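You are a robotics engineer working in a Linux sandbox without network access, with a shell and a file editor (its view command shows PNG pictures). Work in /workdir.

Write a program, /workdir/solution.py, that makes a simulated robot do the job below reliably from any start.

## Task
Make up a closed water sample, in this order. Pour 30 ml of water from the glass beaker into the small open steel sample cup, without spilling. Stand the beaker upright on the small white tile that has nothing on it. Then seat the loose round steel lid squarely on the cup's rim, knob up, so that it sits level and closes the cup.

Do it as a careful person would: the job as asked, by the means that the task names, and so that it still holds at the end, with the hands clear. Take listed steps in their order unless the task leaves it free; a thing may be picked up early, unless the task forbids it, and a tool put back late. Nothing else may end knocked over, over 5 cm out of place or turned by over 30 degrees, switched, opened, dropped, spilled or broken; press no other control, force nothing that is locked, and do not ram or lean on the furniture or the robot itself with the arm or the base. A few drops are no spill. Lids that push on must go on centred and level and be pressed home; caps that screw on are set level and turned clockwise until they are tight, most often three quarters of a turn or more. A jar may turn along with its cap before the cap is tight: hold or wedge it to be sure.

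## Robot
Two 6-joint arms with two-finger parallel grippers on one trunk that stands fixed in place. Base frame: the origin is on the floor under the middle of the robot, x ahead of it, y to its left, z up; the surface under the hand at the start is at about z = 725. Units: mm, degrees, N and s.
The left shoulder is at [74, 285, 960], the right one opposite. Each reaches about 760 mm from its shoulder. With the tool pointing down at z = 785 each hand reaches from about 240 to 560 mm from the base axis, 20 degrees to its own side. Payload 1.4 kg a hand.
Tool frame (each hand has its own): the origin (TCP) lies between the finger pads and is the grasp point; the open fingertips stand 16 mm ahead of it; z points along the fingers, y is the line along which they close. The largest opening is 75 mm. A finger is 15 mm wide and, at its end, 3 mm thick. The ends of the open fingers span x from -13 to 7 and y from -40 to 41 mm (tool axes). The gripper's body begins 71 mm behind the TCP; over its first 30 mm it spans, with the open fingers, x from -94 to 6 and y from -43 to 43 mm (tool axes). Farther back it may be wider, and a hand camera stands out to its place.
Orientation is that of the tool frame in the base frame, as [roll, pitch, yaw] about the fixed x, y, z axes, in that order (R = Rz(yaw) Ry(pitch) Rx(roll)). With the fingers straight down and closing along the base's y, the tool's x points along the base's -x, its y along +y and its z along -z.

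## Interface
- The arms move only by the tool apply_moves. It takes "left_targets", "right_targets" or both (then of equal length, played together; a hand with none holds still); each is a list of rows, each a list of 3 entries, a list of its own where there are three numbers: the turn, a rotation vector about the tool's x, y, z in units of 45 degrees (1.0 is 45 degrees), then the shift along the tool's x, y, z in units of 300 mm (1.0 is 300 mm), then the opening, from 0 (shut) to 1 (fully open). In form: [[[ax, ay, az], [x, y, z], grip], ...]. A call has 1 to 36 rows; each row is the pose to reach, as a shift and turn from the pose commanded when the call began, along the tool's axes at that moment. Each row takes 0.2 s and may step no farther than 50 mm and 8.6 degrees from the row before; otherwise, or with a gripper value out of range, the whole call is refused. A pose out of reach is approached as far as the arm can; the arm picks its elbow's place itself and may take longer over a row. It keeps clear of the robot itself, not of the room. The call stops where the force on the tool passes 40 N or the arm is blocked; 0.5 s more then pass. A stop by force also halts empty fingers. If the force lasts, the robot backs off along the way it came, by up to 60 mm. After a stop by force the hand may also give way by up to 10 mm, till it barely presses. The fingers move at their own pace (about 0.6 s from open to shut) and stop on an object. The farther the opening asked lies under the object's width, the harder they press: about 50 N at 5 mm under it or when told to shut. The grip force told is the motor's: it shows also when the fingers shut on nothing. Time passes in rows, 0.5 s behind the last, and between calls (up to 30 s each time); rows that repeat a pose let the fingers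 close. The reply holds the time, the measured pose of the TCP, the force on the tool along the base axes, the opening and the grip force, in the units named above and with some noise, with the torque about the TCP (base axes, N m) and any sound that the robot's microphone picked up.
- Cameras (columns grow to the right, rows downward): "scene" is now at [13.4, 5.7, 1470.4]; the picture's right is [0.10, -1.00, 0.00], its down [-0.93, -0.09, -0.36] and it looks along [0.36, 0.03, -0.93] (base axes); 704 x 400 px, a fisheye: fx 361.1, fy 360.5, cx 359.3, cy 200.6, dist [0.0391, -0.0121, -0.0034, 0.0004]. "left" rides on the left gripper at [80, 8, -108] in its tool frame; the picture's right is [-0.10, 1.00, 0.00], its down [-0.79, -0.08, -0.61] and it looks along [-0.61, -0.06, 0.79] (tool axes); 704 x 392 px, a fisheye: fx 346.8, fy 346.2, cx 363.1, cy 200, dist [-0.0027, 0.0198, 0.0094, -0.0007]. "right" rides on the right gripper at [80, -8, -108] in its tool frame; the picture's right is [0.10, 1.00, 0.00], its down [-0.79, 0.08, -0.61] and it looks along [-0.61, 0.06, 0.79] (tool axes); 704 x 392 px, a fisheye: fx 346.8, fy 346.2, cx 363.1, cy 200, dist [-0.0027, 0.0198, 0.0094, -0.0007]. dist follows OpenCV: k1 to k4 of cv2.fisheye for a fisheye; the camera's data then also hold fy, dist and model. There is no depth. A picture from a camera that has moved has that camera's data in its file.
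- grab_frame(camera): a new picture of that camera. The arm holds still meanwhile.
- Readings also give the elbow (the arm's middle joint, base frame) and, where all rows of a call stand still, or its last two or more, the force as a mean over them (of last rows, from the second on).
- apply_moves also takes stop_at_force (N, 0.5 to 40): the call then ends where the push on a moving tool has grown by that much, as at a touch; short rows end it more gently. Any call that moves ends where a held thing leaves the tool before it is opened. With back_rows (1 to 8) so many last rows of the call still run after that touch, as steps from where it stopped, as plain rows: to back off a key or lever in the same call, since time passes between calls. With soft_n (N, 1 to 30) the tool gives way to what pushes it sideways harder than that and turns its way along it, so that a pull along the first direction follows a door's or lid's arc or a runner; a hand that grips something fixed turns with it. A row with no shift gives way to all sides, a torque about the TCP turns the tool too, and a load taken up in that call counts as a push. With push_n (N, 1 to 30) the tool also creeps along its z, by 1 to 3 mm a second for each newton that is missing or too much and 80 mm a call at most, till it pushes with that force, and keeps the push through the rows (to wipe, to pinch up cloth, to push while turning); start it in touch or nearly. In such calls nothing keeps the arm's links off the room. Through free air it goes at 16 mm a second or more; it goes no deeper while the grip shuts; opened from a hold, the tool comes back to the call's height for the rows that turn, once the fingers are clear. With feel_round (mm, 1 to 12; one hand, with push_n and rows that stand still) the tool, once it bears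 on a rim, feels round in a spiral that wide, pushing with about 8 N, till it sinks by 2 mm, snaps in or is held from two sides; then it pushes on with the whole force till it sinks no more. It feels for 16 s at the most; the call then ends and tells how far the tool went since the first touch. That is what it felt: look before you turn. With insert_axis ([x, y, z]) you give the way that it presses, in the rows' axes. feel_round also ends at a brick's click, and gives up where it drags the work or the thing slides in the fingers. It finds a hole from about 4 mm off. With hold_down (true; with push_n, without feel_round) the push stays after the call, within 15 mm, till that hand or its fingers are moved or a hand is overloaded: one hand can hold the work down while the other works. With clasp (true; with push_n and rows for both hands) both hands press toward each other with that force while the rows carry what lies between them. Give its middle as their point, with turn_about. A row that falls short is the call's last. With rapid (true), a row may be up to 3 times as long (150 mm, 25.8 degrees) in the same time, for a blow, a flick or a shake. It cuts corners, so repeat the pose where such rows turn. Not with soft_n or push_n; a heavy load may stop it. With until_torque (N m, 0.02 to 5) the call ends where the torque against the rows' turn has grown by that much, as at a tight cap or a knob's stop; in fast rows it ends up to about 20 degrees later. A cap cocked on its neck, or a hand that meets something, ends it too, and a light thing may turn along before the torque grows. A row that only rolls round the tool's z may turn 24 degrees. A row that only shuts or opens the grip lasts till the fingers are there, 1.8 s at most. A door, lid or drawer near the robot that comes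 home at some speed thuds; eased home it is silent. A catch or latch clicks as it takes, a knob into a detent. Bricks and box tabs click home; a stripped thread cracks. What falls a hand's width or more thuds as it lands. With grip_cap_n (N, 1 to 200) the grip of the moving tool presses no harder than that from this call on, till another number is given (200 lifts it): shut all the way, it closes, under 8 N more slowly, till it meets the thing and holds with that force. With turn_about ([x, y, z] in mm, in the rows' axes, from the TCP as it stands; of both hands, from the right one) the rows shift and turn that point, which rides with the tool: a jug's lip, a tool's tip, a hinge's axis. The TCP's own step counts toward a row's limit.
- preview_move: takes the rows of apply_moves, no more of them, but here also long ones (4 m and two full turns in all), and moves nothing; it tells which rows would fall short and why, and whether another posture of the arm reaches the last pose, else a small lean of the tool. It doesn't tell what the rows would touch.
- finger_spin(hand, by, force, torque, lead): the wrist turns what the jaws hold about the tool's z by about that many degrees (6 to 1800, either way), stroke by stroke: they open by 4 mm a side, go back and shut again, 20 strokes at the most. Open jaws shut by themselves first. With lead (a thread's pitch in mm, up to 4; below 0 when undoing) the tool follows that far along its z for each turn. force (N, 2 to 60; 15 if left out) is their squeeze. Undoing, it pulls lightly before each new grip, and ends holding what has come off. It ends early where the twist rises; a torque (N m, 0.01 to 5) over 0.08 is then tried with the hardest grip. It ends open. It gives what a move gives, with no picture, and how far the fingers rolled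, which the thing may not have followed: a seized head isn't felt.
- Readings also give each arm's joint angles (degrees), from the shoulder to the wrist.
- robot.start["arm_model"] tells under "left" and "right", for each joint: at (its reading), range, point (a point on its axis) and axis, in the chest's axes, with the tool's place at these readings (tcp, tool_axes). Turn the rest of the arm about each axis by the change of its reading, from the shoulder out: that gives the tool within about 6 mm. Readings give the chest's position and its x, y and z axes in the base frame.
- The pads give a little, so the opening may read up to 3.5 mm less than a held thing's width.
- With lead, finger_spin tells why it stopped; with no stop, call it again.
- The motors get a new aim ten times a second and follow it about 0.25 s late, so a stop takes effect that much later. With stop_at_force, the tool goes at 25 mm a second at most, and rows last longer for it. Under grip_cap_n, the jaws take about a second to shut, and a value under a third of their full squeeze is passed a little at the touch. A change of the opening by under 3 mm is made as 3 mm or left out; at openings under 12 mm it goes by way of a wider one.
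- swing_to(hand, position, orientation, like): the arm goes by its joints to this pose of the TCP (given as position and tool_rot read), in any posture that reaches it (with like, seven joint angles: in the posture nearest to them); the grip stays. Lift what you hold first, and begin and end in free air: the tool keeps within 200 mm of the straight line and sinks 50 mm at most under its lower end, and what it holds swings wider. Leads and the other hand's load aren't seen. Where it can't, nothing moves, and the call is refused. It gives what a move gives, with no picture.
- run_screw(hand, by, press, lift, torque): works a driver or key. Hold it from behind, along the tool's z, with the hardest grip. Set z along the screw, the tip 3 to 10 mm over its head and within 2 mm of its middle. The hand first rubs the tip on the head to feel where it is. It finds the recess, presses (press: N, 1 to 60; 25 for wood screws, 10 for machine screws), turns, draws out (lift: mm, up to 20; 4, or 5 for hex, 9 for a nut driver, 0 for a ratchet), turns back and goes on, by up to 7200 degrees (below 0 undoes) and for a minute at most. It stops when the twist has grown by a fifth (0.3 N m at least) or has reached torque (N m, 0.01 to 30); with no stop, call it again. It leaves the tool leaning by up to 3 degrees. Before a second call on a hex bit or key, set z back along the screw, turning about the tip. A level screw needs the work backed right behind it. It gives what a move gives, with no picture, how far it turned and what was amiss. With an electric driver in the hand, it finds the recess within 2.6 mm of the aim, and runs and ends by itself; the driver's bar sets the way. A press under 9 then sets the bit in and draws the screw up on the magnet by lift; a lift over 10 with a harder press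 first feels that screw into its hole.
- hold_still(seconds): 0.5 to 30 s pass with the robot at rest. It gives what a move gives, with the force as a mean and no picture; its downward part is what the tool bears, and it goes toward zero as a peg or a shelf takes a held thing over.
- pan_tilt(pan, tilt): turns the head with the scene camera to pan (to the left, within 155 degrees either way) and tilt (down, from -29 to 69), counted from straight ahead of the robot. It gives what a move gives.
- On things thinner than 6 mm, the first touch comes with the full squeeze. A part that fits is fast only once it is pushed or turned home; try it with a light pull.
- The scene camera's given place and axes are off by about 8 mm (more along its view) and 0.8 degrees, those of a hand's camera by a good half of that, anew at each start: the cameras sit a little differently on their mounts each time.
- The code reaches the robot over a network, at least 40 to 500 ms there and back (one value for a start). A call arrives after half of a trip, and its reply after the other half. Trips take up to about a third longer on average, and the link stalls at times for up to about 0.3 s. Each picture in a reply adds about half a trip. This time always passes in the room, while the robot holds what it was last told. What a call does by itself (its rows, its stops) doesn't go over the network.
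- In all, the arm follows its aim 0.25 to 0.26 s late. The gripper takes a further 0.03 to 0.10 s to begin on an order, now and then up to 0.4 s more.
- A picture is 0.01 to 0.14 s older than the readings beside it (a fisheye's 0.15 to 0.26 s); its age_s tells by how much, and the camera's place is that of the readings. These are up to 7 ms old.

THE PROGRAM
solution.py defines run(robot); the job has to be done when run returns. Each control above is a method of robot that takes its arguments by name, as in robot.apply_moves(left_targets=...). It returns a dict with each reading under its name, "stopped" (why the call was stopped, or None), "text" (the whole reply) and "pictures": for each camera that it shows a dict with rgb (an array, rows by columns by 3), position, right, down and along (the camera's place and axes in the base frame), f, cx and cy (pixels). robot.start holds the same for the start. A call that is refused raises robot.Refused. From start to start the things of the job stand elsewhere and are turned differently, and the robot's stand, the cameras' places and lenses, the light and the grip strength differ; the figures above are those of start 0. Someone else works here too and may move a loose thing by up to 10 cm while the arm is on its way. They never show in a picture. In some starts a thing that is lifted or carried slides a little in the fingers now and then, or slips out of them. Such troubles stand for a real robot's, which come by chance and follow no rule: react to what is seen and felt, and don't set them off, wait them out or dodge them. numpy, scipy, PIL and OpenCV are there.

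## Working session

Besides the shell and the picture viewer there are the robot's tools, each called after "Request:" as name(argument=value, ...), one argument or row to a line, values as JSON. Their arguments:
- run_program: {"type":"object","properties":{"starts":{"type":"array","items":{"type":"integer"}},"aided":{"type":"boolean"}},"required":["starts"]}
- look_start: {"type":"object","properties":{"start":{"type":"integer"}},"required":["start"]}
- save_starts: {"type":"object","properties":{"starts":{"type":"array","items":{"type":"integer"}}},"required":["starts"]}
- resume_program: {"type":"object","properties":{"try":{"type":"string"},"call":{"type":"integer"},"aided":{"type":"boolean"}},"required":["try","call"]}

Start 0 reads:
time: 0.0
left_position: [272.6, 29.7, 978.4]
left_tool_rot: [-179.7, 0.6, 179.8]
left_force: [0.0, 0.3, -0.4]
left_wrist_torque: [-0.04, -0.02, -0.03]
left_gripper_width: 74.9
left_grip_force: 0.0
left_joint angles: [46.6, 21.8, 0.0, 78.7, 78.8, 90.2, 46.4]
left_elbow: [141.2, 214.1, 1205.0]
right_position: [310.7, -243.9, 1019.8]
right_tool_rot: [179.6, 0.4, 179.9]
right_force: [0.2, -0.3, 0.3]
right_wrist_torque: [0.02, -0.03, -0.01]
right_gripper_width: 74.9
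right_grip_force: 0.0
right_joint angles: [10.6, 6.2, 0.0, 88.9, 84.4, 89.6, 10.7]
right_elbow: [107.7, -291.1, 1222.0]
chest position: [0.0, -0.0, 960.1]
chest axes: [[1.0, -0.0002, 0.0], [0.0002, 1.0, 0.0], [0.0, 0.0, 1.0]]
head pan, tilt: [5.5, 68.8]
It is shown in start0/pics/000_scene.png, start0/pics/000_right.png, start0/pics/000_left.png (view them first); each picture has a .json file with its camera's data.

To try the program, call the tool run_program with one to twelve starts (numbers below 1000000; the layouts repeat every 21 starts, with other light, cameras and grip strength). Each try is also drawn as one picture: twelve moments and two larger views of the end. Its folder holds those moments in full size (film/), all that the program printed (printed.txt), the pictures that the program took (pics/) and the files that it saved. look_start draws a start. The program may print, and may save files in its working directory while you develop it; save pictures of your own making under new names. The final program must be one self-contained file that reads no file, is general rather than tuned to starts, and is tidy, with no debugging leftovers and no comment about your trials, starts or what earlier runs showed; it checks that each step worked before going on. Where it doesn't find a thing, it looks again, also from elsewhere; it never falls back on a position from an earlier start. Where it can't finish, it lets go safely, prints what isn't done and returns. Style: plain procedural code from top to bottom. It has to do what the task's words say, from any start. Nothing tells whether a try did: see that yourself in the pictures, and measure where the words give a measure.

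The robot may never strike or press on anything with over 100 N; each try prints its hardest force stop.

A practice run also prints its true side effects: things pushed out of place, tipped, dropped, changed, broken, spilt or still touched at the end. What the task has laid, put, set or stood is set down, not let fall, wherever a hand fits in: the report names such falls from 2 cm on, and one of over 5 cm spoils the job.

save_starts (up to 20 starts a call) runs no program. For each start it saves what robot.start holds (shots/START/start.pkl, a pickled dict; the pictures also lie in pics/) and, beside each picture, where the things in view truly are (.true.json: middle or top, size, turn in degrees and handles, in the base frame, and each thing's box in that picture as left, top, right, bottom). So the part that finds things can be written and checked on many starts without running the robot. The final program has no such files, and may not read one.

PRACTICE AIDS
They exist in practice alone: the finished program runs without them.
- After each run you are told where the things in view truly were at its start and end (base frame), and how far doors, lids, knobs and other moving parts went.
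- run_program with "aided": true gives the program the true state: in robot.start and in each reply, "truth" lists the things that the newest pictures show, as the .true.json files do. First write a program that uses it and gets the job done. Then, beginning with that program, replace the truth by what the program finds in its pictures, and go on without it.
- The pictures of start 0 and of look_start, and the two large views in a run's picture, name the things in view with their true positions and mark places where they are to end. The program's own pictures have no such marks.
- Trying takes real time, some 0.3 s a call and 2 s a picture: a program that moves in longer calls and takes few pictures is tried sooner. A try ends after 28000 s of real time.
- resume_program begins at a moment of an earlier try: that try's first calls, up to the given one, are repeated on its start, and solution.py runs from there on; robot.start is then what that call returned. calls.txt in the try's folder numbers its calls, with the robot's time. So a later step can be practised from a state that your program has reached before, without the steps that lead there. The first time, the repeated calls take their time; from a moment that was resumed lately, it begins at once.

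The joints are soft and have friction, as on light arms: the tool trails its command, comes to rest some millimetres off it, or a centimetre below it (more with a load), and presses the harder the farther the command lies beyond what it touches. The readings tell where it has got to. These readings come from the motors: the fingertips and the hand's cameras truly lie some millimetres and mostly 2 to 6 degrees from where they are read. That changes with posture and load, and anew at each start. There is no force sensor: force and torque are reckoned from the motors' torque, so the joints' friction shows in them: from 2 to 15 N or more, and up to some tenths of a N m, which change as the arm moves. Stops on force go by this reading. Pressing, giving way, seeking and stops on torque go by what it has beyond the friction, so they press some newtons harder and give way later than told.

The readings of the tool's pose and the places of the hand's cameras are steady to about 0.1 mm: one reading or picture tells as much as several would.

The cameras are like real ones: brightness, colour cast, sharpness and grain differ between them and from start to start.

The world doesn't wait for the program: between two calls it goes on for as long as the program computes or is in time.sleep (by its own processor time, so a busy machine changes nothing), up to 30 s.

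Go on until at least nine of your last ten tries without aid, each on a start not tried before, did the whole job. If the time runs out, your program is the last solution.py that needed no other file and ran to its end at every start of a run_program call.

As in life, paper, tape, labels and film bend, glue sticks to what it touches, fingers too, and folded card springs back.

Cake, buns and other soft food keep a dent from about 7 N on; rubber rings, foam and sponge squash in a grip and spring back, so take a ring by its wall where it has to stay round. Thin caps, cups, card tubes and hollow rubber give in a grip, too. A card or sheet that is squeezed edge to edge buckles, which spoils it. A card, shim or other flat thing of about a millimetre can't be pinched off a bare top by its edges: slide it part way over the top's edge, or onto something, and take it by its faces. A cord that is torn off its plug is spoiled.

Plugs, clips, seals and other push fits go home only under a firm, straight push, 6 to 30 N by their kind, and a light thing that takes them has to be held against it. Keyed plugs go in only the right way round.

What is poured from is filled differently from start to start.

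```bash
cd /workdir; ls -laR . | head -50; cat start0/pics/*.json; nproc; free -g; python3 -V; pip list 2>/dev/null | head -50
```

```text
.:
total 16
drwxr-xr-x  4 agent agent 4096 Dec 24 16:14 .
drwxr-xr-x 22 root  root  4096 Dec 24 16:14 ..
drwxr-xr-x  2 agent agent 4096 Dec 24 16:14 pics
drwxr-xr-x  3 agent agent 4096 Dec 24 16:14 start0

./pics:
total 8
drwxr-xr-x 2 agent agent 4096 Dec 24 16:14 .
drwxr-xr-x 4 agent agent 4096 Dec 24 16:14 ..

./start0:
total 12
drwxr-xr-x 3 agent agent 4096 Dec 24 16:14 .
drwxr-xr-x 4 agent agent 4096 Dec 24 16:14 ..
drwxr-xr-x 2 agent agent 4096 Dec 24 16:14 pics

./start0/pics:
total 1144
drwxr-xr-x 2 agent agent   4096 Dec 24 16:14 .
drwxr-xr-x 3 agent agent   4096 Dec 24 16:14 ..
-rw-r--r-- 1 agent agent    271 Jan  1  1970 000_left.json
-rw-r--r-- 1 agent agent 413787 Jan  1  1970 000_left.png
-rw-r--r-- 1 agent agent    274 Jan  1  1970 000_right.json
-rw-r--r-- 1 agent agent 346184 Jan  1  1970 000_right.png
-rw-r--r-- 1 agent agent    267 Jan  1  1970 000_scene.json
-rw-r--r-- 1 agent agent 383483 Jan  1  1970 000_scene.png
{"position": [191.0, 38.2, 1085.4], "right": [0.1001, 0.995, -0.0037], "down": [0.7805, -0.0762, 0.6206], "along": [0.6171, -0.065, -0.7841], "f": 346.8, "cx": 363.1, "cy": 200.0, "fy": 346.2, "dist": [-0.0027, 0.0198, 0.0094, -0.0007], "model": "fisheye", "age_s": 0.18}{"position": [229.3, -252.5, 1126.9], "right": [-0.0976, 0.9952, 0.0069], "down": [0.7826, 0.0724, 0.6183], "along": [0.6149, 0.0658, -0.7859], "f": 346.8, "cx": 363.1, "cy": 200.0, "fy": 346.2, "dist": [-0.0027, 0.0198, 0.0094, -0.0007], "model": "fisheye", "age_s": 0.182}{"position": [13.4, 5.7, 1470.4], "right": [0.0956, -0.9954, 0.0], "down": [-0.9278, -0.0891, -0.3624], "along": [0.3607, 0.0346, -0.932], "f": 361.1, "cx": 359.3, "cy":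 200.6, "fy": 360.5, "dist": [0.0391, -0.0121, -0.0034, 0.0004], "model": "fisheye", "age_s": 0.2}2
               total        used        free      shared  buff/cache   available
Mem:               3           0           3           0           0           3
Swap:              0           0           0
Python 3.13.15
```

View /workdir/start0/pics/000_scene.png

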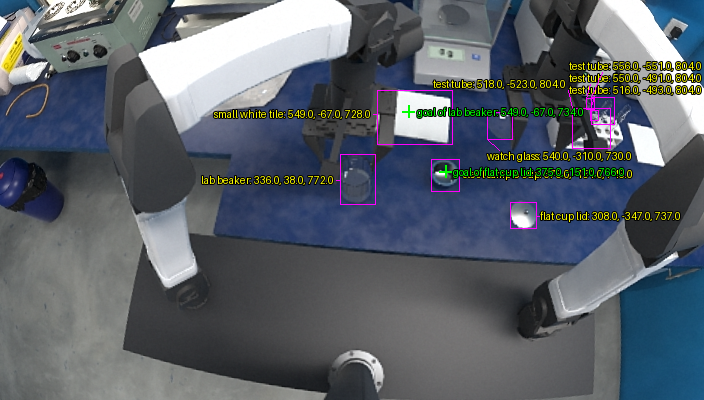

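View /workdir/start0/pics/000_right.png

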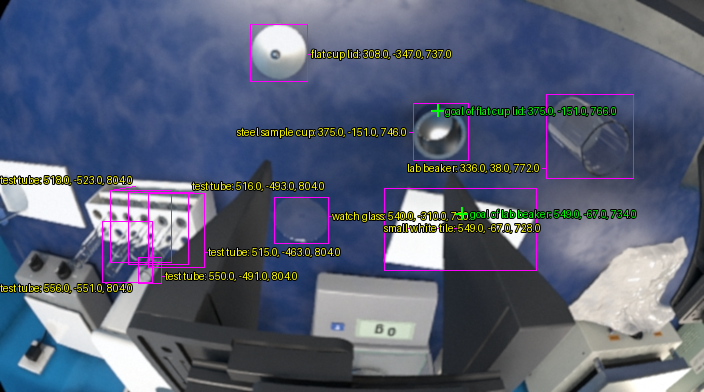

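View /workdir/start0/pics/000_left.png

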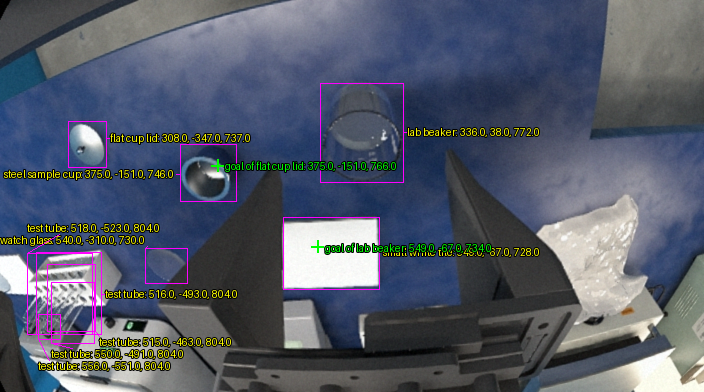

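Request:
save_starts(
  starts=[0,1,2,3,4,5,6,7,8,9,10,11,12,13,14,15,16,17,18,19],
)

```text
shots/0: start.pkl, pics/000_scene.true.json, pics/000_right.true.json, pics/000_left.true.json
shots/1: start.pkl, pics/000_scene.true.json, pics/000_right.true.json, pics/000_left.true.json
shots/2: start.pkl, pics/000_scene.true.json, pics/000_right.true.json, pics/000_left.true.json
shots/3: start.pkl, pics/000_scene.true.json, pics/000_right.true.json, pics/000_left.true.json
shots/4: start.pkl, pics/000_scene.true.json, pics/000_right.true.json, pics/000_left.true.json
shots/5: start.pkl, pics/000_scene.true.json, pics/000_right.true.json, pics/000_left.true.json
shots/6: start.pkl, pics/000_scene.true.json, pics/000_right.true.json, pics/000_left.true.json
shots/7: start.pkl, pics/000_scene.true.json, pics/000_right.true.json, pics/000_left.true.json
shots/8: start.pkl, pics/000_scene.true.json, pics/000_right.true.json, pics/000_left.true.json
shots/9: start.pkl, pics/000_scene.true.json, pics/000_right.true.json, pics/000_left.true.json
shots/10: start.pkl, pics/000_scene.true.json, pics/000_right.true.json, pics/000_left.true.json
shots/11: start.pkl, pics/000_scene.true.json, pics/000_right.true.json, pics/000_left.true.json
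shots/12: start.pkl, pics/000_scene.true.json, pics/000_right.true.json, pics/000_left.true.json
shots/13: start.pkl, pics/000_scene.true.json, pics/000_right.true.json, pics/000_left.true.json
shots/14: start.pkl, pics/000_scene.true.json, pics/000_right.true.json, pics/000_left.true.json
shots/15: start.pkl, pics/000_scene.true.json, pics/000_right.true.json, pics/000_left.true.json
shots/16: start.pkl, pics/000_scene.true.json, pics/000_right.true.json, pics/000_left.true.json
shots/17: start.pkl, pics/000_scene.true.json, pics/000_right.true.json, pics/000_left.true.json
shots/18: start.pkl, pics/000_scene.true.json, pics/000_right.true.json, pics/000_left.true.json
shots/19: start.pkl, pics/000_scene.true.json, pics/000_right.true.json, pics/000_left.true.json
```

Request:
save_starts(
  starts=[20],
)

```text
shots/20: start.pkl, pics/000_scene.true.json, pics/000_right.true.json, pics/000_left.true.json
```

```bash
cd /workdir; ls -R shots/0; cat shots/0/pics/000_scene.true.json; python3 -c "
import pickle
d=pickle.load(open('shots/0/start.pkl','rb'))
for k,v in d.items():
    if k=='pictures':
        for c,p in v.items(): print(c,{a:(b if a!='rgb' else b.shape) for a,b in p.items()})
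    else: print(k,':',v)
"; python3 -c "
import numpy,scipy,cv2,PIL;print(numpy.__version__,scipy.__version__,cv2.__version__,PIL.__version__)
import matplotlib"; which gcc g++ cc
```

```text
shots/0:
pics
start.pkl

shots/0/pics:
000_left.json
000_left.png
000_left.true.json
000_right.json
000_right.png
000_right.true.json
000_scene.json
000_scene.png
000_scene.true.json
{"time_s": 0.0, "things": [{"name": "lab beaker", "centre": [336.0, 38.0, 772.0], "size": [75.0, 71.0, 95.0], "yaw": 98.0, "tilt": 0, "foot_top_z": [725.0, 820.0], "box": [340, 154, 375, 204]}, {"name": "steel sample cup", "centre": [375.0, -151.0, 746.0], "size": [62.0, 59.0, 41.0], "yaw": -48.0, "tilt": 0, "foot_top_z": [725.0, 766.0], "box": [431, 159, 459, 191]}, {"name": "small white tile", "centre": [549.0, -67.0, 728.0], "size": [210.0, 136.0, 6.0], "yaw": -95.0, "tilt": 0, "foot_top_z": [725.0, 731.0], "box": [377, 90, 452, 144]}, {"name": "flat cup lid", "centre": [308.0, -347.0, 737.0], "size": [64.0, 64.0, 25.0], "yaw": -122.0, "tilt": 0, "foot_top_z": [725.0, 750.0], "box": [510, 202, 536, 228]}, {"name": "sixth sample cup rim", "top": [375.0, -151.0, 766.0], "size": [8.0, 8.0], "yaw": -163.0}, {"name": "test tube", "centre": [515.0, -463.0, 804.0], "size": [150.0, 17.0, 17.0], "yaw": 161.0, "tilt": 92, "foot_top_z": [728.0, 879.0]}, {"name": "watch glass", "centre": [540.0, -310.0, 730.0], "size": [80.0, 80.0, 11.0], "yaw": -90.0, "tilt": 0, "foot_top_z": [725.0, 736.0], "box": [487, 112, 512, 139]}, {"name": "test tube", "centre": [516.0, -493.0, 804.0], "size": [150.0, 17.0, 17.0], "yaw": 161.0, "tilt": 92, "foot_top_z": [728.0, 879.0], "box": [590, 110, 598, 120]}, {"name": "test tube", "centre": [550.0, -491.0, 804.0], "size": [150.0, 17.0, 17.0], "yaw": 147.0, "tilt": 92, "foot_top_z":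 [728.0, 879.0], "box": [586, 98, 594, 109]}, {"name": "test tube", "centre": [518.0, -523.0, 804.0], "size": [150.0, 17.0, 17.0], "yaw": 161.0, "tilt": 92, "foot_top_z": [728.0, 879.0], "box": [572, 108, 610, 148]}, {"name": "test tube", "centre": [556.0, -551.0, 804.0], "size": [150.0, 17.0, 17.0], "yaw": 111.0, "tilt": 92, "foot_top_z": [729.0, 879.0], "box": [591, 97, 614, 124]}]}stopped : None
text : time: 0.0
left_position: [272.6, 29.7, 978.4]
left_tool_rot: [-179.7, 0.6, 179.8]
left_force: [0.0, 0.3, -0.4]
left_wrist_torque: [-0.04, -0.02, -0.03]
left_gripper_width: 74.9
left_grip_force: 0.0
left_joint angles: [46.6, 21.8, 0.0, 78.7, 78.8, 90.2, 46.4]
left_elbow: [141.2, 214.1, 1205.0]
right_position: [310.7, -243.9, 1019.8]
right_tool_rot: [179.6, 0.4, 179.9]
right_force: [0.2, -0.3, 0.3]
right_wrist_torque: [0.02, -0.03, -0.01]
right_gripper_width: 74.9
right_grip_force: 0.0
right_joint angles: [10.6, 6.2, 0.0, 88.9, 84.4, 89.6, 10.7]
right_elbow: [107.7, -291.1, 1222.0]
chest position: [0.0, -0.0, 960.1]
chest axes: [[1.0, -0.0002, 0.0], [0.0002, 1.0, 0.0], [0.0, 0.0, 1.0]]
head pan, tilt: [5.5, 68.8]
time : 0.0
left_position : [272.6, 29.7, 978.4]
left_tool_rot : [-179.7, 0.6, 179.8]
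left_force : [0.0, 0.3, -0.4]
left_wrist_torque : [-0.04, -0.02, -0.03]
left_gripper_width : 74.9
left_grip_force : 0.0
left_joint angles : [46.6, 21.8, 0.0, 78.7, 78.8, 90.2, 46.4]
left_elbow : [141.2, 214.1, 1205.0]
right_position : [310.7, -243.9, 1019.8]
right_tool_rot : [179.6, 0.4, 179.9]
right_force : [0.2, -0.3, 0.3]
right_wrist_torque : [0.02, -0.03, -0.01]
right_gripper_width : 74.9
right_grip_force : 0.0
right_joint angles : [10.6, 6.2, 0.0, 88.9, 84.4, 89.6, 10.7]
right_elbow : [107.7, -291.1, 1222.0]
chest position : [0.0, -0.0, 960.1]
chest axes : [[1.0, -0.0002, 0.0], [0.0002, 1.0, 0.0], [0.0, 0.0, 1.0]]
head pan, tilt : [5.5, 68.8]
scene {'position': array([  13.4,    5.7, 1470.4]), 'right': array([ 0.0956, -0.9954,  0.    ]), 'down': array([-0.9278, -0.0891, -0.3624]), 'along': array([ 0.3607,  0.0346, -0.932 ]), 'f': 361.1, 'cx': 359.3, 'cy': 200.6, 'fy': 360.5, 'dist': array([ 0.0391, -0.0121, -0.0034,  0.0004]), 'model': 'fisheye', 'age_s': 0.2, 'rgb': (400, 704, 3)}
right {'position': array([ 229.3, -252.5, 1126.9]), 'right': array([-0.0976,  0.9952,  0.0069]), 'down': array([0.7826, 0.0724, 0.6183]), 'along': array([ 0.6149,  0.0658, -0.7859]), 'f': 346.8, 'cx': 363.1, 'cy': 200.0, 'fy': 346.2, 'dist': array([-0.0027,  0.0198,  0.0094, -0.0007]), 'model': 'fisheye', 'age_s': 0.182, 'rgb': (392, 704, 3)}
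left {'position': array([ 191. ,   38.2, 1085.4]), 'right': array([ 0.1001,  0.995 , -0.0037]), 'down': array([ 0.7805, -0.0762,  0.6206]), 'along': array([ 0.6171, -0.065 , -0.7841]), 'f': 346.8, 'cx': 363.1, 'cy': 200.0, 'fy': 346.2, 'dist': array([-0.0027,  0.0198,  0.0094, -0.0007]), 'model': 'fisheye', 'age_s': 0.18, 'rgb': (392, 704, 3)}
arm_model : {'left': {'at': [46.62, 21.85, 0.0, 78.71, 78.82, 90.24, 46.42], 'range': [[-148.0, 173.0], [-88.0, 118.0], [0.0, 0.0], [2.0, 175.0], [-88.0, 88.0], [2.0, 178.0], [-118.0, 118.0]], 'point': [[60.0, 300.0, -40.9], [73.7, 285.4, 0.0], [73.7, 285.4, 0.0], [141.2, 214.0, 245.0], [314.2, 31.0, 259.1], [341.9, 1.7, 185.5], [315.1, 30.3, 149.8]], 'axis': [[0.0, 0.0, -1.0], [0.7268, 0.6869, 0.0], [0.0, 0.0, 0.0], [0.7268, 0.6869, 0.0], [0.7268, 0.6869, 0.0], [0.6868, -0.7267, 0.0108], [-0.0105, 0.0049, 0.9999]], 'slides': [False, False, False, False, False, False, False], 'tcp': [272.5, 29.8, 18.4], 'tool_axes': [[-0.9999, 0.0034, -0.0105], [0.0034, 1.0, -0.0049], [0.0105, -0.0049, -0.9999]]}, 'right': {'at': [10.62, 6.25, 0.0, 88.89, 84.39, 89.64, 10.68], 'range': [[-148.0, 173.0], [-88.0, 118.0], [0.0, 0.0], [2.0, 175.0], [-88.0, 88.0], [2.0, 178.0], [-118.0, 118.0]], 'point': [[60.0, -300.0, -40.9], [79.7, -296.3, 0.0], [79.7, -296.3, 0.0], [107.9, -291.0, 262.4], [353.0, -245.0, 300.3], [392.4, -237.6, 226.6], [353.8, -244.7, 191.0]], 'axis': [[0.0, 0.0, 1.0], [-0.1844, 0.9829, 0.0], [0.0, 0.0, 0.0], [-0.1844, 0.9829, 0.0], [-0.1844, 0.9829, 0.0], [-0.9828, -0.1844, -0.0083], [0.007, 0.0077, -0.9999]], 'slides': [False, False, False, False, False, False, False], 'tcp': [310.8, -243.6, 59.7], 'tool_axes': [[-1.0, 0.001, -0.007], [0.0009, 1.0, 0.0077], [0.007, 0.0077, -0.9999]]}}
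2.3.5 1.16.1 4.12.0 12.3.0Traceback (most recent call last):
  File "<string>", line 3, in <module>
    import matplotlib
ModuleNotFoundError: No module named 'matplotlib'
which: no gcc in (/usr/local/sbin:/usr/local/bin:/usr/sbin:/usr/bin:/sbin:/bin)
which: no g++ in (/usr/local/sbin:/usr/local/bin:/usr/sbin:/usr/bin:/sbin:/bin)
which: no cc in (/usr/local/sbin:/usr/local/bin:/usr/sbin:/usr/bin:/sbin:/bin)
```

```bash
cd /workdir; cat > tools_list.py <<'E'
import pickle,json,glob
for s in range(21):
    d=pickle.load(open(f'shots/{s}/start.pkl','rb'))
    th={}
    for c in ['scene','left','right']:
        for t in json.load(open(f'shots/{s}/pics/000_{c}.true.json'))['things']:
            th.setdefault((t['name'],tuple(t.get('centre',t.get('top')))),t)
    print('---',s,'L',d['left_position'],d['left_tool_rot'],'R',d['right_position'],d['right_tool_rot'],d['head pan, tilt'],d['chest position'])
    for (n,c),t in th.items():
        if n=='test tube' or 'rim' in n: continue
        print('    ',n,c,t['size'],t['yaw'],t.get('foot_top_z'))
E
python3 tools_list.py
```

```text
--- 0 L [272.6, 29.7, 978.4] [-179.7, 0.6, 179.8] R [310.7, -243.9, 1019.8] [179.6, 0.4, 179.9] [5.5, 68.8] [0.0, -0.0, 960.1]
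     lab beaker (336.0, 38.0, 772.0) [75.0, 71.0, 95.0] 98.0 [725.0, 820.0]
     steel sample cup (375.0, -151.0, 746.0) [62.0, 59.0, 41.0] -48.0 [725.0, 766.0]
     small white tile (549.0, -67.0, 728.0) [210.0, 136.0, 6.0] -95.0 [725.0, 731.0]
     flat cup lid (308.0, -347.0, 737.0) [64.0, 64.0, 25.0] -122.0 [725.0, 750.0]
     watch glass (540.0, -310.0, 730.0) [80.0, 80.0, 11.0] -90.0 [725.0, 736.0]
--- 1 L [257.6, 468.2, 1008.5] [179.6, -0.1, -179.9] R [249.4, -108.0, 1027.8] [179.7, -0.2, -179.9] [-0.7, 68.8] [0.1, 0.1, 960.1]
     lab beaker (494.0, 205.0, 772.0) [75.0, 71.0, 95.0] -107.0 [725.0, 820.0]
     steel sample cup (439.0, 44.0, 746.0) [62.0, 59.0, 41.0] -56.0 [725.0, 766.0]
     small white tile (685.0, 3.0, 728.0) [210.0, 136.0, 6.0] -87.0 [725.0, 731.0]
     flat cup lid (431.0, -223.0, 737.0) [64.0, 64.0, 25.0] 128.0 [725.0, 750.0]
--- 2 L [305.7, 385.0, 975.4] [179.5, -0.6, -179.9] R [269.3, -288.7, 1020.4] [179.8, 0.2, 179.9] [-18.0, 54.7] [-0.0, 0.0, 959.9]
     lab beaker (364.0, 92.0, 772.0) [75.0, 71.0, 95.0] 56.0 [725.0, 820.0]
     steel sample cup (416.0, -163.0, 746.0) [62.0, 59.0, 41.0] -116.0 [725.0, 766.0]
     small white tile (580.0, -168.0, 728.0) [210.0, 136.0, 6.0] -96.0 [725.0, 731.0]
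     flat cup lid (315.0, -360.0, 737.0) [64.0, 64.0, 25.0] 108.0 [725.0, 750.0]
     napkin pack (669.0, 323.0, 776.0) [313.0, 196.0, 101.0] -80.0 [725.0, 826.0]
     watch glass (590.0, -360.0, 730.0) [80.0, 80.0, 11.0] -90.0 [725.0, 736.0]
--- 3 L [296.1, 411.0, 975.6] [179.4, 0.0, -179.8] R [327.7, -219.2, 1001.2] [179.4, 0.3, -179.9] [-44.1, 52.1] [0.1, -0.0, 960.0]
     lab beaker (397.0, 41.0, 772.0) [75.0, 71.0, 95.0] 139.0 [725.0, 820.0]
     steel sample cup (332.0, -82.0, 746.0) [62.0, 59.0, 41.0] 178.0 [725.0, 766.0]
     small white tile (530.0, -112.0, 728.0) [210.0, 136.0, 6.0] 175.0 [725.0, 731.0]
     flat cup lid (451.0, -265.0, 737.0) [64.0, 64.0, 25.0] 60.0 [725.0, 750.0]
     watch glass (590.0, -360.0, 730.0) [80.0, 80.0, 11.0] -90.0 [725.0, 736.0]
     napkin pack (669.0, 323.0, 776.0) [313.0, 196.0, 101.0] -81.0 [725.0, 826.0]
--- 4 L [276.7, 441.6, 975.2] [179.8, 0.3, -179.9] R [338.4, -203.1, 977.8] [179.6, 0.2, 180.0] [30.0, 45.1] [0.0, 0.0, 960.1]
     lab beaker (374.0, 124.0, 772.0) [75.0, 71.0, 95.0] 72.0 [725.0, 820.0]
     steel sample cup (327.0, -49.0, 746.0) [62.0, 59.0, 41.0] -49.0 [725.0, 766.0]
     small white tile (540.0, -40.0, 728.0) [210.0, 136.0, 6.0] 82.0 [725.0, 731.0]
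     flat cup lid (283.0, -153.0, 737.0) [64.0, 64.0, 25.0] 93.0 [725.0, 750.0]
     watch glass (540.0, -260.0, 730.0) [80.0, 80.0, 11.0] -90.0 [725.0, 736.0]Traceback (most recent call last):
  File "/workdir/tools_list.py", line 11, in <module>
    print('    ',n,c,t['size'],t['yaw'],t.get('foot_top_z'))
                     ~^^^^^^^^
KeyError: 'size'
```

```bash
cd /workdir; mkdir -p view; cat > mont.py <<'E'
import cv2,numpy as np,pickle
for k in range(0,21,6):
    ims=[]
    for s in range(k,k+6):
        if s>20: ims.append(np.zeros((400,704,3),np.uint8));continue
        d=pickle.load(open(f'shots/{s}/start.pkl','rb'))
        im=d['pictures']['scene']['rgb'][:,:,::-1].copy()
        cv2.putText(im,str(s),(5,390),0,1,(0,255,255),2)
        ims.append(im)
    cv2.imwrite(f'view/scene{k}.png',np.vstack([np.hstack(ims[i:i+2]) for i in range(0,6,2)]))
E
python3 mont.py
```

```text
(no output)
```

```bash
cd /workdir; sed -i "s/t\['size'\],t\['yaw'\]/t.get('size'),t.get('yaw')/" tools_list.py; python3 tools_list.py | tail -n +29
```

```text
     small white tile (540.0, -40.0, 728.0) [210.0, 136.0, 6.0] 82.0 [725.0, 731.0]
     flat cup lid (283.0, -153.0, 737.0) [64.0, 64.0, 25.0] 93.0 [725.0, 750.0]
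     watch glass (540.0, -260.0, 730.0) [80.0, 80.0, 11.0] -90.0 [725.0, 736.0]
     top drawer (451.0, -325.0, 616.0) None None None
     test tube rack (540.0, -490.0, 762.0) [192.0, 68.0, 75.0] -87.0 [725.0, 800.0]
     napkin pack (619.0, 423.0, 776.0) [313.0, 196.0, 101.0] -81.0 [725.0, 826.0]
     lab balance tare button (716.0, -190.0, 786.0) None None None
--- 5 L [309.2, 122.4, 978.1] [-179.4, -0.1, 179.8] R [311.0, -120.2, 978.0] [179.3, 0.3, -179.9] [23.7, 44.6] [0.0, -0.1, 960.1]
     lab beaker (280.0, 260.0, 772.0) [75.0, 71.0, 95.0] -47.0 [725.0, 820.0]
     steel sample cup (330.0, -5.0, 746.0) [62.0, 59.0, 41.0] 115.0 [725.0, 766.0]
     small white tile (556.0, -19.0, 728.0) [210.0, 136.0, 6.0] -89.0 [725.0, 731.0]
     flat cup lid (447.0, -208.0, 737.0) [64.0, 64.0, 25.0] 21.0 [725.0, 750.0]
     watch glass (540.0, -260.0, 730.0) [80.0, 80.0, 11.0] -90.0 [725.0, 736.0]
     top drawer (451.0, -325.0, 616.0) None None None
--- 6 L [273.5, 444.1, 1005.7] [179.5, -0.2, 180.0] R [306.9, -128.4, 977.8] [179.5, 0.0, -179.8] [-15.3, 68.8] [0.1, 0.0, 960.0]
     lab beaker (427.0, 213.0, 772.0) [75.0, 71.0, 95.0] 130.0 [725.0, 820.0]
     steel sample cup (416.0, 17.0, 746.0) [62.0, 59.0, 41.0] -43.0 [725.0, 766.0]
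     small white tile (554.0, -133.0, 728.0) [210.0, 136.0, 6.0] -87.0 [725.0, 731.0]
     flat cup lid (338.0, -290.0, 737.0) [64.0, 64.0, 25.0] -159.0 [725.0, 750.0]
     watch glass (540.0, -310.0, 730.0) [80.0, 80.0, 11.0] -90.0 [725.0, 736.0]
     napkin pack (619.0, 373.0, 776.0) [313.0, 196.0, 101.0] -81.0 [725.0, 826.0]
--- 7 L [303.5, 135.2, 1001.9] [-179.6, -0.1, 179.7] R [307.5, -125.4, 977.0] [179.9, -0.4, -179.8] [-36.4, 67.9] [0.0, 0.1, 960.1]
     lab beaker (395.0, 176.0, 772.0) [75.0, 71.0, 95.0] -106.0 [725.0, 820.0]
     steel sample cup (353.0, -41.0, 746.0) [62.0, 59.0, 41.0] 48.0 [725.0, 766.0]
     small white tile (673.0, 45.0, 728.0) [210.0, 136.0, 6.0] -11.0 [725.0, 731.0]
     flat cup lid (435.0, -291.0, 737.0) [64.0, 64.0, 25.0] -172.0 [725.0, 750.0]
--- 8 L [303.5, 390.3, 975.9] [179.5, -0.4, -179.9] R [271.0, -285.7, 1009.3] [179.6, 0.1, 180.0] [-1.8, 58.9] [-0.0, -0.0, 960.2]
     lab beaker (518.0, 42.0, 772.0) [75.0, 71.0, 95.0] 95.0 [725.0, 820.0]
     steel sample cup (398.0, -140.0, 746.0) [62.0, 59.0, 41.0] -47.0 [725.0, 766.0]
     small white tile (592.0, -178.0, 728.0) [210.0, 136.0, 6.0] -78.0 [725.0, 731.0]
     flat cup lid (450.0, -380.0, 737.0) [64.0, 64.0, 25.0] 47.0 [725.0, 750.0]
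     watch glass (590.0, -360.0, 730.0) [80.0, 80.0, 11.0] -90.0 [725.0, 736.0]
     napkin pack (669.0, 323.0, 776.0) [313.0, 196.0, 101.0] -80.0 [725.0, 826.0]
--- 9 L [269.9, 48.6, 978.5] [-179.7, 0.7, 179.8] R [318.8, -231.8, 1023.1] [179.6, 0.1, 179.9] [-21.3, 63.9] [0.1, -0.1, 960.0]
     lab beaker (369.0, 9.0, 772.0) [75.0, 71.0, 95.0] -116.0 [725.0, 820.0]
     steel sample cup (484.0, -182.0, 746.0) [62.0, 59.0, 41.0] 123.0 [725.0, 766.0]
     small white tile (613.0, -140.0, 728.0) [210.0, 136.0, 6.0] -90.0 [725.0, 731.0]
     flat cup lid (470.0, -282.0, 737.0) [64.0, 64.0, 25.0] 0.0 [725.0, 750.0]
     watch glass (590.0, -360.0, 730.0) [80.0, 80.0, 11.0] -90.0 [725.0, 736.0]
--- 10 L [291.1, 418.6, 976.8] [179.4, 0.0, -179.7] R [305.7, -249.2, 1030.1] [179.5, 0.3, -179.9] [5.7, 68.8] [0.1, -0.1, 960.1]
     lab beaker (504.0, 83.0, 772.0) [75.0, 71.0, 95.0] -115.0 [725.0, 820.0]
     steel sample cup (356.0, -82.0, 746.0) [62.0, 59.0, 41.0] -104.0 [725.0, 766.0]
     small white tile (522.0, -88.0, 728.0) [210.0, 136.0, 6.0] 13.0 [725.0, 731.0]
     flat cup lid (490.0, -288.0, 737.0) [64.0, 64.0, 25.0] -114.0 [725.0, 750.0]
     watch glass (590.0, -360.0, 730.0) [80.0, 80.0, 11.0] -90.0 [725.0, 736.0]
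     napkin pack (669.0, 323.0, 776.0) [313.0, 196.0, 101.0] -81.0 [725.0, 826.0]
--- 11 L [302.5, 137.1, 1015.9] [-179.6, -0.2, 179.7] R [307.8, -126.7, 1000.2] [179.5, 0.0, -179.9] [4.5, 67.9] [0.1, 0.0, 960.1]
     lab beaker (321.0, 247.0, 772.0) [75.0, 71.0, 95.0] -107.0 [725.0, 820.0]
     steel sample cup (370.0, 67.0, 746.0) [62.0, 59.0, 41.0] -135.0 [725.0, 766.0]
     small white tile (548.0, 22.0, 728.0) [210.0, 136.0, 6.0] -83.0 [725.0, 731.0]
     flat cup lid (413.0, -234.0, 737.0) [64.0, 64.0, 25.0] -168.0 [725.0, 750.0]
     watch glass (540.0, -260.0, 730.0) [80.0, 80.0, 11.0] -90.0 [725.0, 736.0]
--- 12 L [272.9, 451.5, 981.5] [179.5, -0.2, -179.7] R [338.8, -200.2, 977.5] [179.6, -0.1, -179.9] [-4.4, 65.9] [0.1, 0.0, 960.1]
     lab beaker (650.0, 163.0, 772.0) [75.0, 71.0, 95.0] 151.0 [725.0, 820.0]
     steel sample cup (387.0, 9.0, 746.0) [62.0, 59.0, 41.0] 91.0 [725.0, 766.0]
     small white tile (672.0, -80.0, 728.0) [210.0, 136.0, 6.0] -103.0 [725.0, 731.0]
     flat cup lid (420.0, -239.0, 737.0) [64.0, 64.0, 25.0] -17.0 [725.0, 750.0]
     watch glass (690.0, -260.0, 730.0) [80.0, 80.0, 11.0] -90.0 [725.0, 736.0]
--- 13 L [279.4, 437.8, 981.0] [179.3, 0.1, -179.5] R [301.3, -141.8, 977.4] [179.5, 0.1, -179.9] [-30.8, 60.1] [0.1, 0.2, 960.1]
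     lab beaker (424.0, 155.0, 772.0) [75.0, 71.0, 95.0] 167.0 [725.0, 820.0]
     steel sample cup (378.0, -39.0, 746.0) [62.0, 59.0, 41.0] -85.0 [725.0, 766.0]
     small white tile (522.0, -60.0, 728.0) [210.0, 136.0, 6.0] 88.0 [725.0, 731.0]
     flat cup lid (390.0, -255.0, 737.0) [64.0, 64.0, 25.0] -21.0 [725.0, 750.0]
     watch glass (540.0, -260.0, 730.0) [80.0, 80.0, 11.0] -90.0 [725.0, 736.0]
     napkin pack (619.0, 423.0, 776.0) [313.0, 196.0, 101.0] -81.0 [725.0, 826.0]
--- 14 L [316.7, 102.3, 978.2] [-179.7, 0.0, 179.8] R [335.6, -206.9, 977.5] [179.6, 0.0, 179.9] [28.1, 68.8] [0.1, -0.2, 960.1]
     lab beaker (433.0, 158.0, 772.0) [75.0, 71.0, 95.0] -111.0 [725.0, 820.0]
     steel sample cup (298.0, -60.0, 746.0) [62.0, 59.0, 41.0] 144.0 [725.0, 766.0]
     small white tile (596.0, -53.0, 728.0) [210.0, 136.0, 6.0] 101.0 [725.0, 731.0]
     flat cup lid (421.0, -241.0, 737.0) [64.0, 64.0, 25.0] 143.0 [725.0, 750.0]
     watch glass (590.0, -260.0, 730.0) [80.0, 80.0, 11.0] -90.0 [725.0, 736.0]
     top drawer (501.0, -325.0, 616.0) None None None
     test tube rack (590.0, -490.0, 762.0) [192.0, 68.0, 75.0] -87.0 [725.0, 800.0]
--- 15 L [271.7, 33.4, 977.9] [180.0, 0.5, 179.8] R [279.4, -183.7, 1024.9] [179.7, 0.2, 179.7] [19.3, 47.9] [0.0, 0.1, 960.0]
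     lab beaker (343.0, 171.0, 772.0) [75.0, 71.0, 95.0] 158.0 [725.0, 820.0]
     steel sample cup (241.0, -90.0, 746.0) [62.0, 59.0, 41.0] 66.0 [725.0, 766.0]
     small white tile (463.0, -61.0, 728.0) [210.0, 136.0, 6.0] -90.0 [725.0, 731.0]
     flat cup lid (206.0, -237.0, 737.0) [64.0, 64.0, 25.0] 76.0 [725.0, 750.0]
     watch glass (490.0, -310.0, 730.0) [80.0, 80.0, 11.0] -90.0 [725.0, 736.0]
--- 16 L [241.3, 481.9, 1027.9] [179.4, 0.0, 180.0] R [266.8, -52.3, 977.8] [179.6, -0.1, -179.9] [-27.9, 55.8] [-0.0, 0.0, 960.0]
     lab beaker (532.0, 177.0, 772.0) [75.0, 71.0, 95.0] -104.0 [725.0, 820.0]
     steel sample cup (292.0, 107.0, 746.0) [62.0, 59.0, 41.0] -9.0 [725.0, 766.0]
     small white tile (563.0, 10.0, 728.0) [210.0, 136.0, 6.0] -90.0 [725.0, 731.0]
     flat cup lid (431.0, -153.0, 737.0) [64.0, 64.0, 25.0] -141.0 [725.0, 750.0]
     watch glass (540.0, -210.0, 730.0) [80.0, 80.0, 11.0] -90.0 [725.0, 736.0]
--- 17 L [254.4, 473.6, 999.1] [179.5, -0.1, -179.9] R [316.9, -106.6, 978.0] [180.0, 0.5, -179.9] [-14.7, 50.2] [-0.1, -0.1, 960.0]
     lab beaker (438.0, 251.0, 772.0) [75.0, 71.0, 95.0] 153.0 [725.0, 820.0]
     steel sample cup (352.0, 78.0, 746.0) [62.0, 59.0, 41.0] -31.0 [725.0, 766.0]
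     small white tile (638.0, -41.0, 728.0) [210.0, 136.0, 6.0] 83.0 [725.0, 731.0]
     flat cup lid (528.0, -245.0, 737.0) [64.0, 64.0, 25.0] 156.0 [725.0, 750.0]
     watch glass (640.0, -210.0, 730.0) [80.0, 80.0, 11.0] -90.0 [725.0, 736.0]
--- 18 L [302.8, 386.3, 974.2] [179.5, -0.7, -179.9] R [272.5, -284.1, 1000.5] [179.6, -0.1, 180.0] [-52.2, 48.8] [-0.1, -0.0, 960.0]
     lab beaker (407.0, -16.0, 772.0) [75.0, 71.0, 95.0] 122.0 [725.0, 820.0]
     steel sample cup (412.0, -167.0, 746.0) [62.0, 59.0, 41.0] 71.0 [725.0, 766.0]
     small white tile (570.0, -122.0, 728.0) [210.0, 136.0, 6.0] 96.0 [725.0, 731.0]
     flat cup lid (368.0, -296.0, 737.0) [64.0, 64.0, 25.0] -74.0 [725.0, 750.0]
     watch glass (590.0, -360.0, 730.0) [80.0, 80.0, 11.0] -90.0 [725.0, 736.0]
     napkin pack (669.0, 323.0, 776.0) [313.0, 196.0, 101.0] -80.0 [725.0, 826.0]
--- 19 L [295.5, 410.9, 975.2] [179.4, -0.2, -179.9] R [326.1, -221.3, 977.3] [179.6, 0.1, -180.0] [-18.6, 50.8] [-0.1, -0.1, 960.0]
     lab beaker (382.0, 118.0, 772.0) [75.0, 71.0, 95.0] 123.0 [725.0, 820.0]
     steel sample cup (330.0, -94.0, 746.0) [62.0, 59.0, 41.0] -76.0 [725.0, 766.0]
     small white tile (583.0, -133.0, 728.0) [210.0, 136.0, 6.0] -80.0 [725.0, 731.0]
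     flat cup lid (487.0, -313.0, 737.0) [64.0, 64.0, 25.0] 144.0 [725.0, 750.0]
     watch glass (590.0, -360.0, 730.0) [80.0, 80.0, 11.0] -90.0 [725.0, 736.0]
     napkin pack (669.0, 323.0, 776.0) [313.0, 196.0, 101.0] -81.0 [725.0, 826.0]
     top drawer (501.0, -425.0, 616.0) None None None
--- 20 L [262.9, 458.8, 1010.0] [179.8, 0.1, 180.0] R [299.9, -148.3, 977.4] [-179.7, 0.3, -179.8] [2.3, 66.1] [0.0, 0.1, 960.0]
     lab beaker (392.0, 169.0, 772.0) [75.0, 71.0, 95.0] 28.0 [725.0, 820.0]
     steel sample cup (351.0, 65.0, 746.0) [62.0, 59.0, 41.0] -15.0 [725.0, 766.0]
     small white tile (573.0, -59.0, 728.0) [210.0, 136.0, 6.0] -101.0 [725.0, 731.0]
     flat cup lid (342.0, -251.0, 737.0) [64.0, 64.0, 25.0] 44.0 [725.0, 750.0]
     watch glass (590.0, -310.0, 730.0) [80.0, 80.0, 11.0] -90.0 [725.0, 736.0]
```

View /workdir/view/scene0.png

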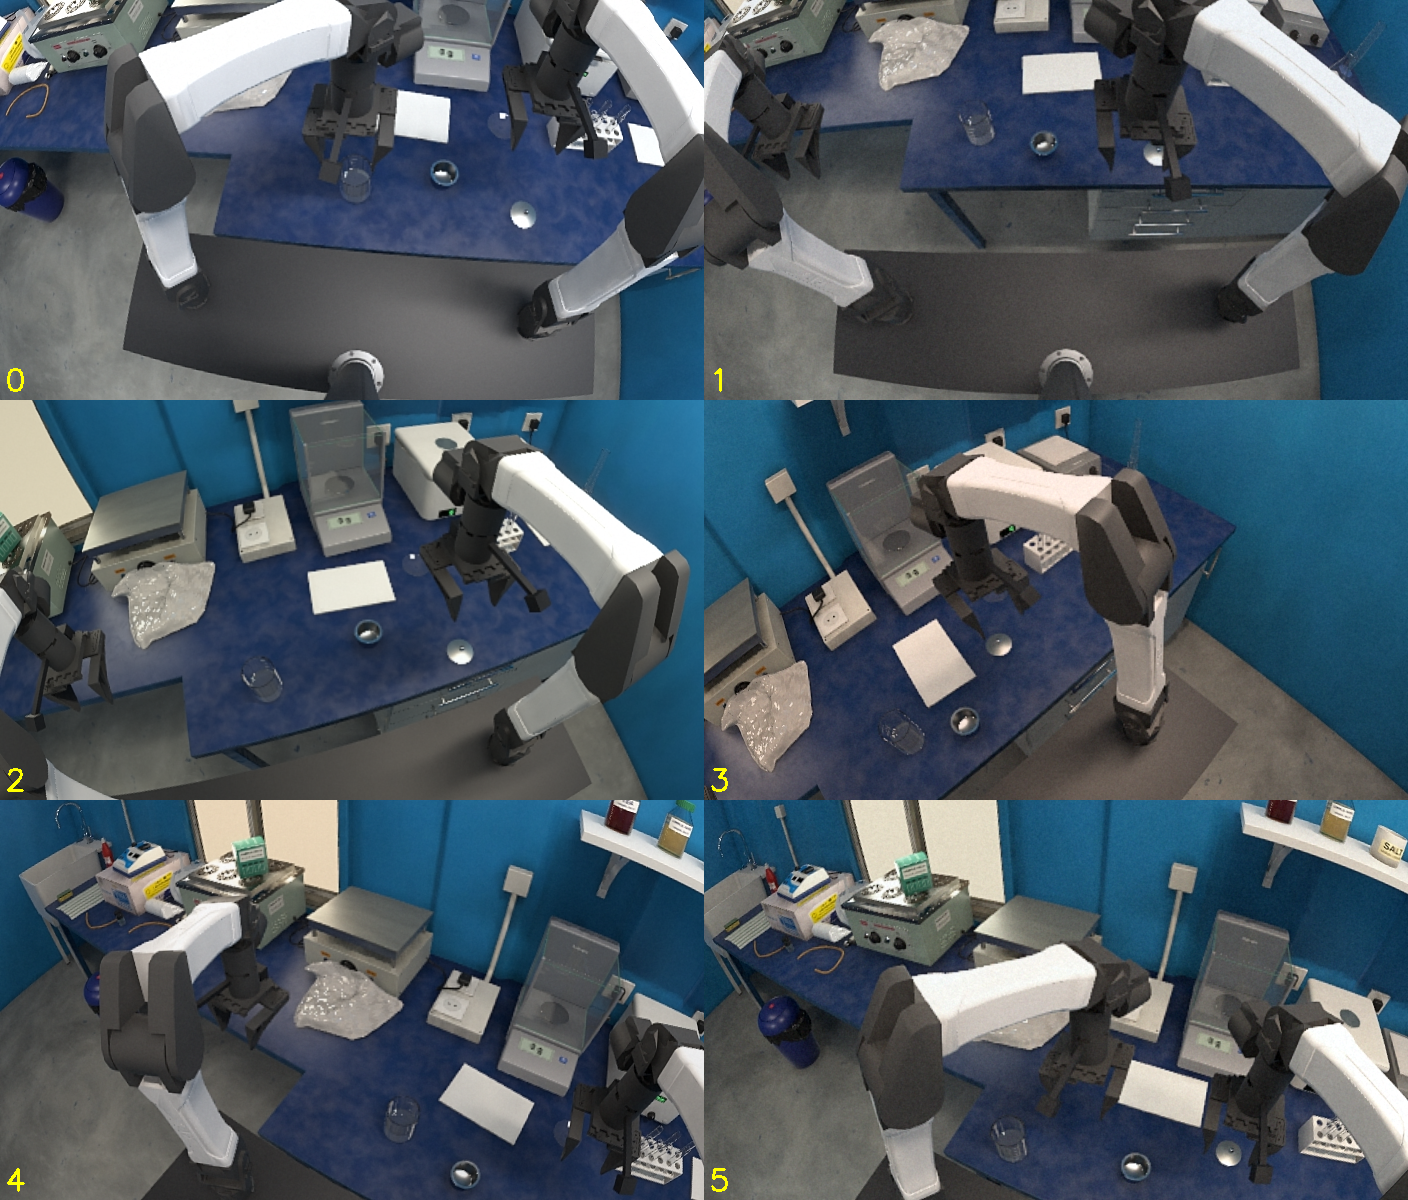

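View /workdir/view/scene6.png

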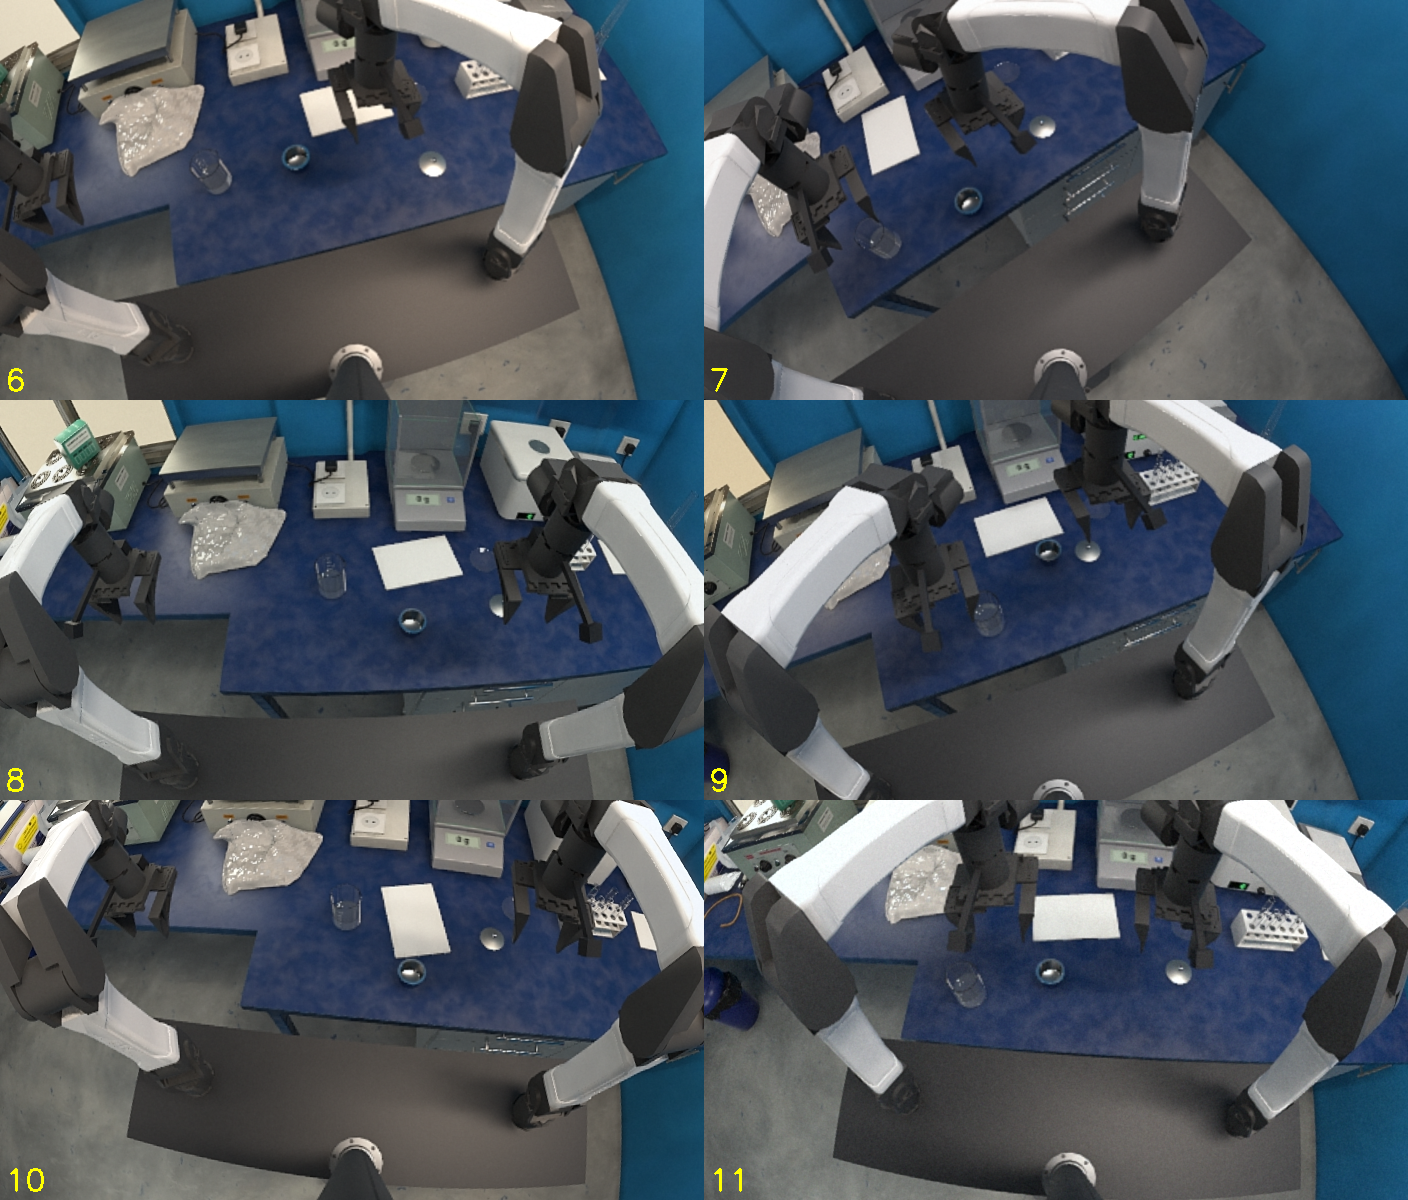

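```bash
cd /workdir; cat > crops.py <<'E'
import cv2,numpy as np,pickle,json,sys
name=sys.argv[1]; out=sys.argv[2]
ims=[]
for s in range(21):
    d=pickle.load(open(f'shots/{s}/start.pkl','rb'))
    for c in ['left','right']:
        for t in json.load(open(f'shots/{s}/pics/000_{c}.true.json'))['things']:
            if t['name']==name and 'box' in t:
                l,tp,r,b=t['box']
                w=max(r-l,b-tp)
                if w<int(sys.argv[3]): continue
                im=d['pictures'][c]['rgb'][:,:,::-1]
                cr=cv2.getRectSubPix(np.ascontiguousarray(im),(int(w*1.2),int(w*1.2)),((l+r)/2,(tp+b)/2))
                cr=cv2.resize(cr,(330,330),interpolation=cv2.INTER_CUBIC)
                cv2.putText(cr,f'{s}{c[0]}',(5,20),0,.6,(0,255,255),1)
                ims.append(cr)
print(len(ims))
ims=ims[:16]
while len(ims)%4: ims.append(np.zeros_like(ims[0]))
cv2.imwrite(out,np.vstack([np.hstack(ims[i:i+4]) for i in range(0,len(ims),4)]))
E
python3 crops.py "lab beaker" view/beakers.png 75; python3 crops.py "steel sample cup" view/cups.png 55;  python3 crops.py "flat cup lid" view/lids.png 50
```

```text
36
24
17
```

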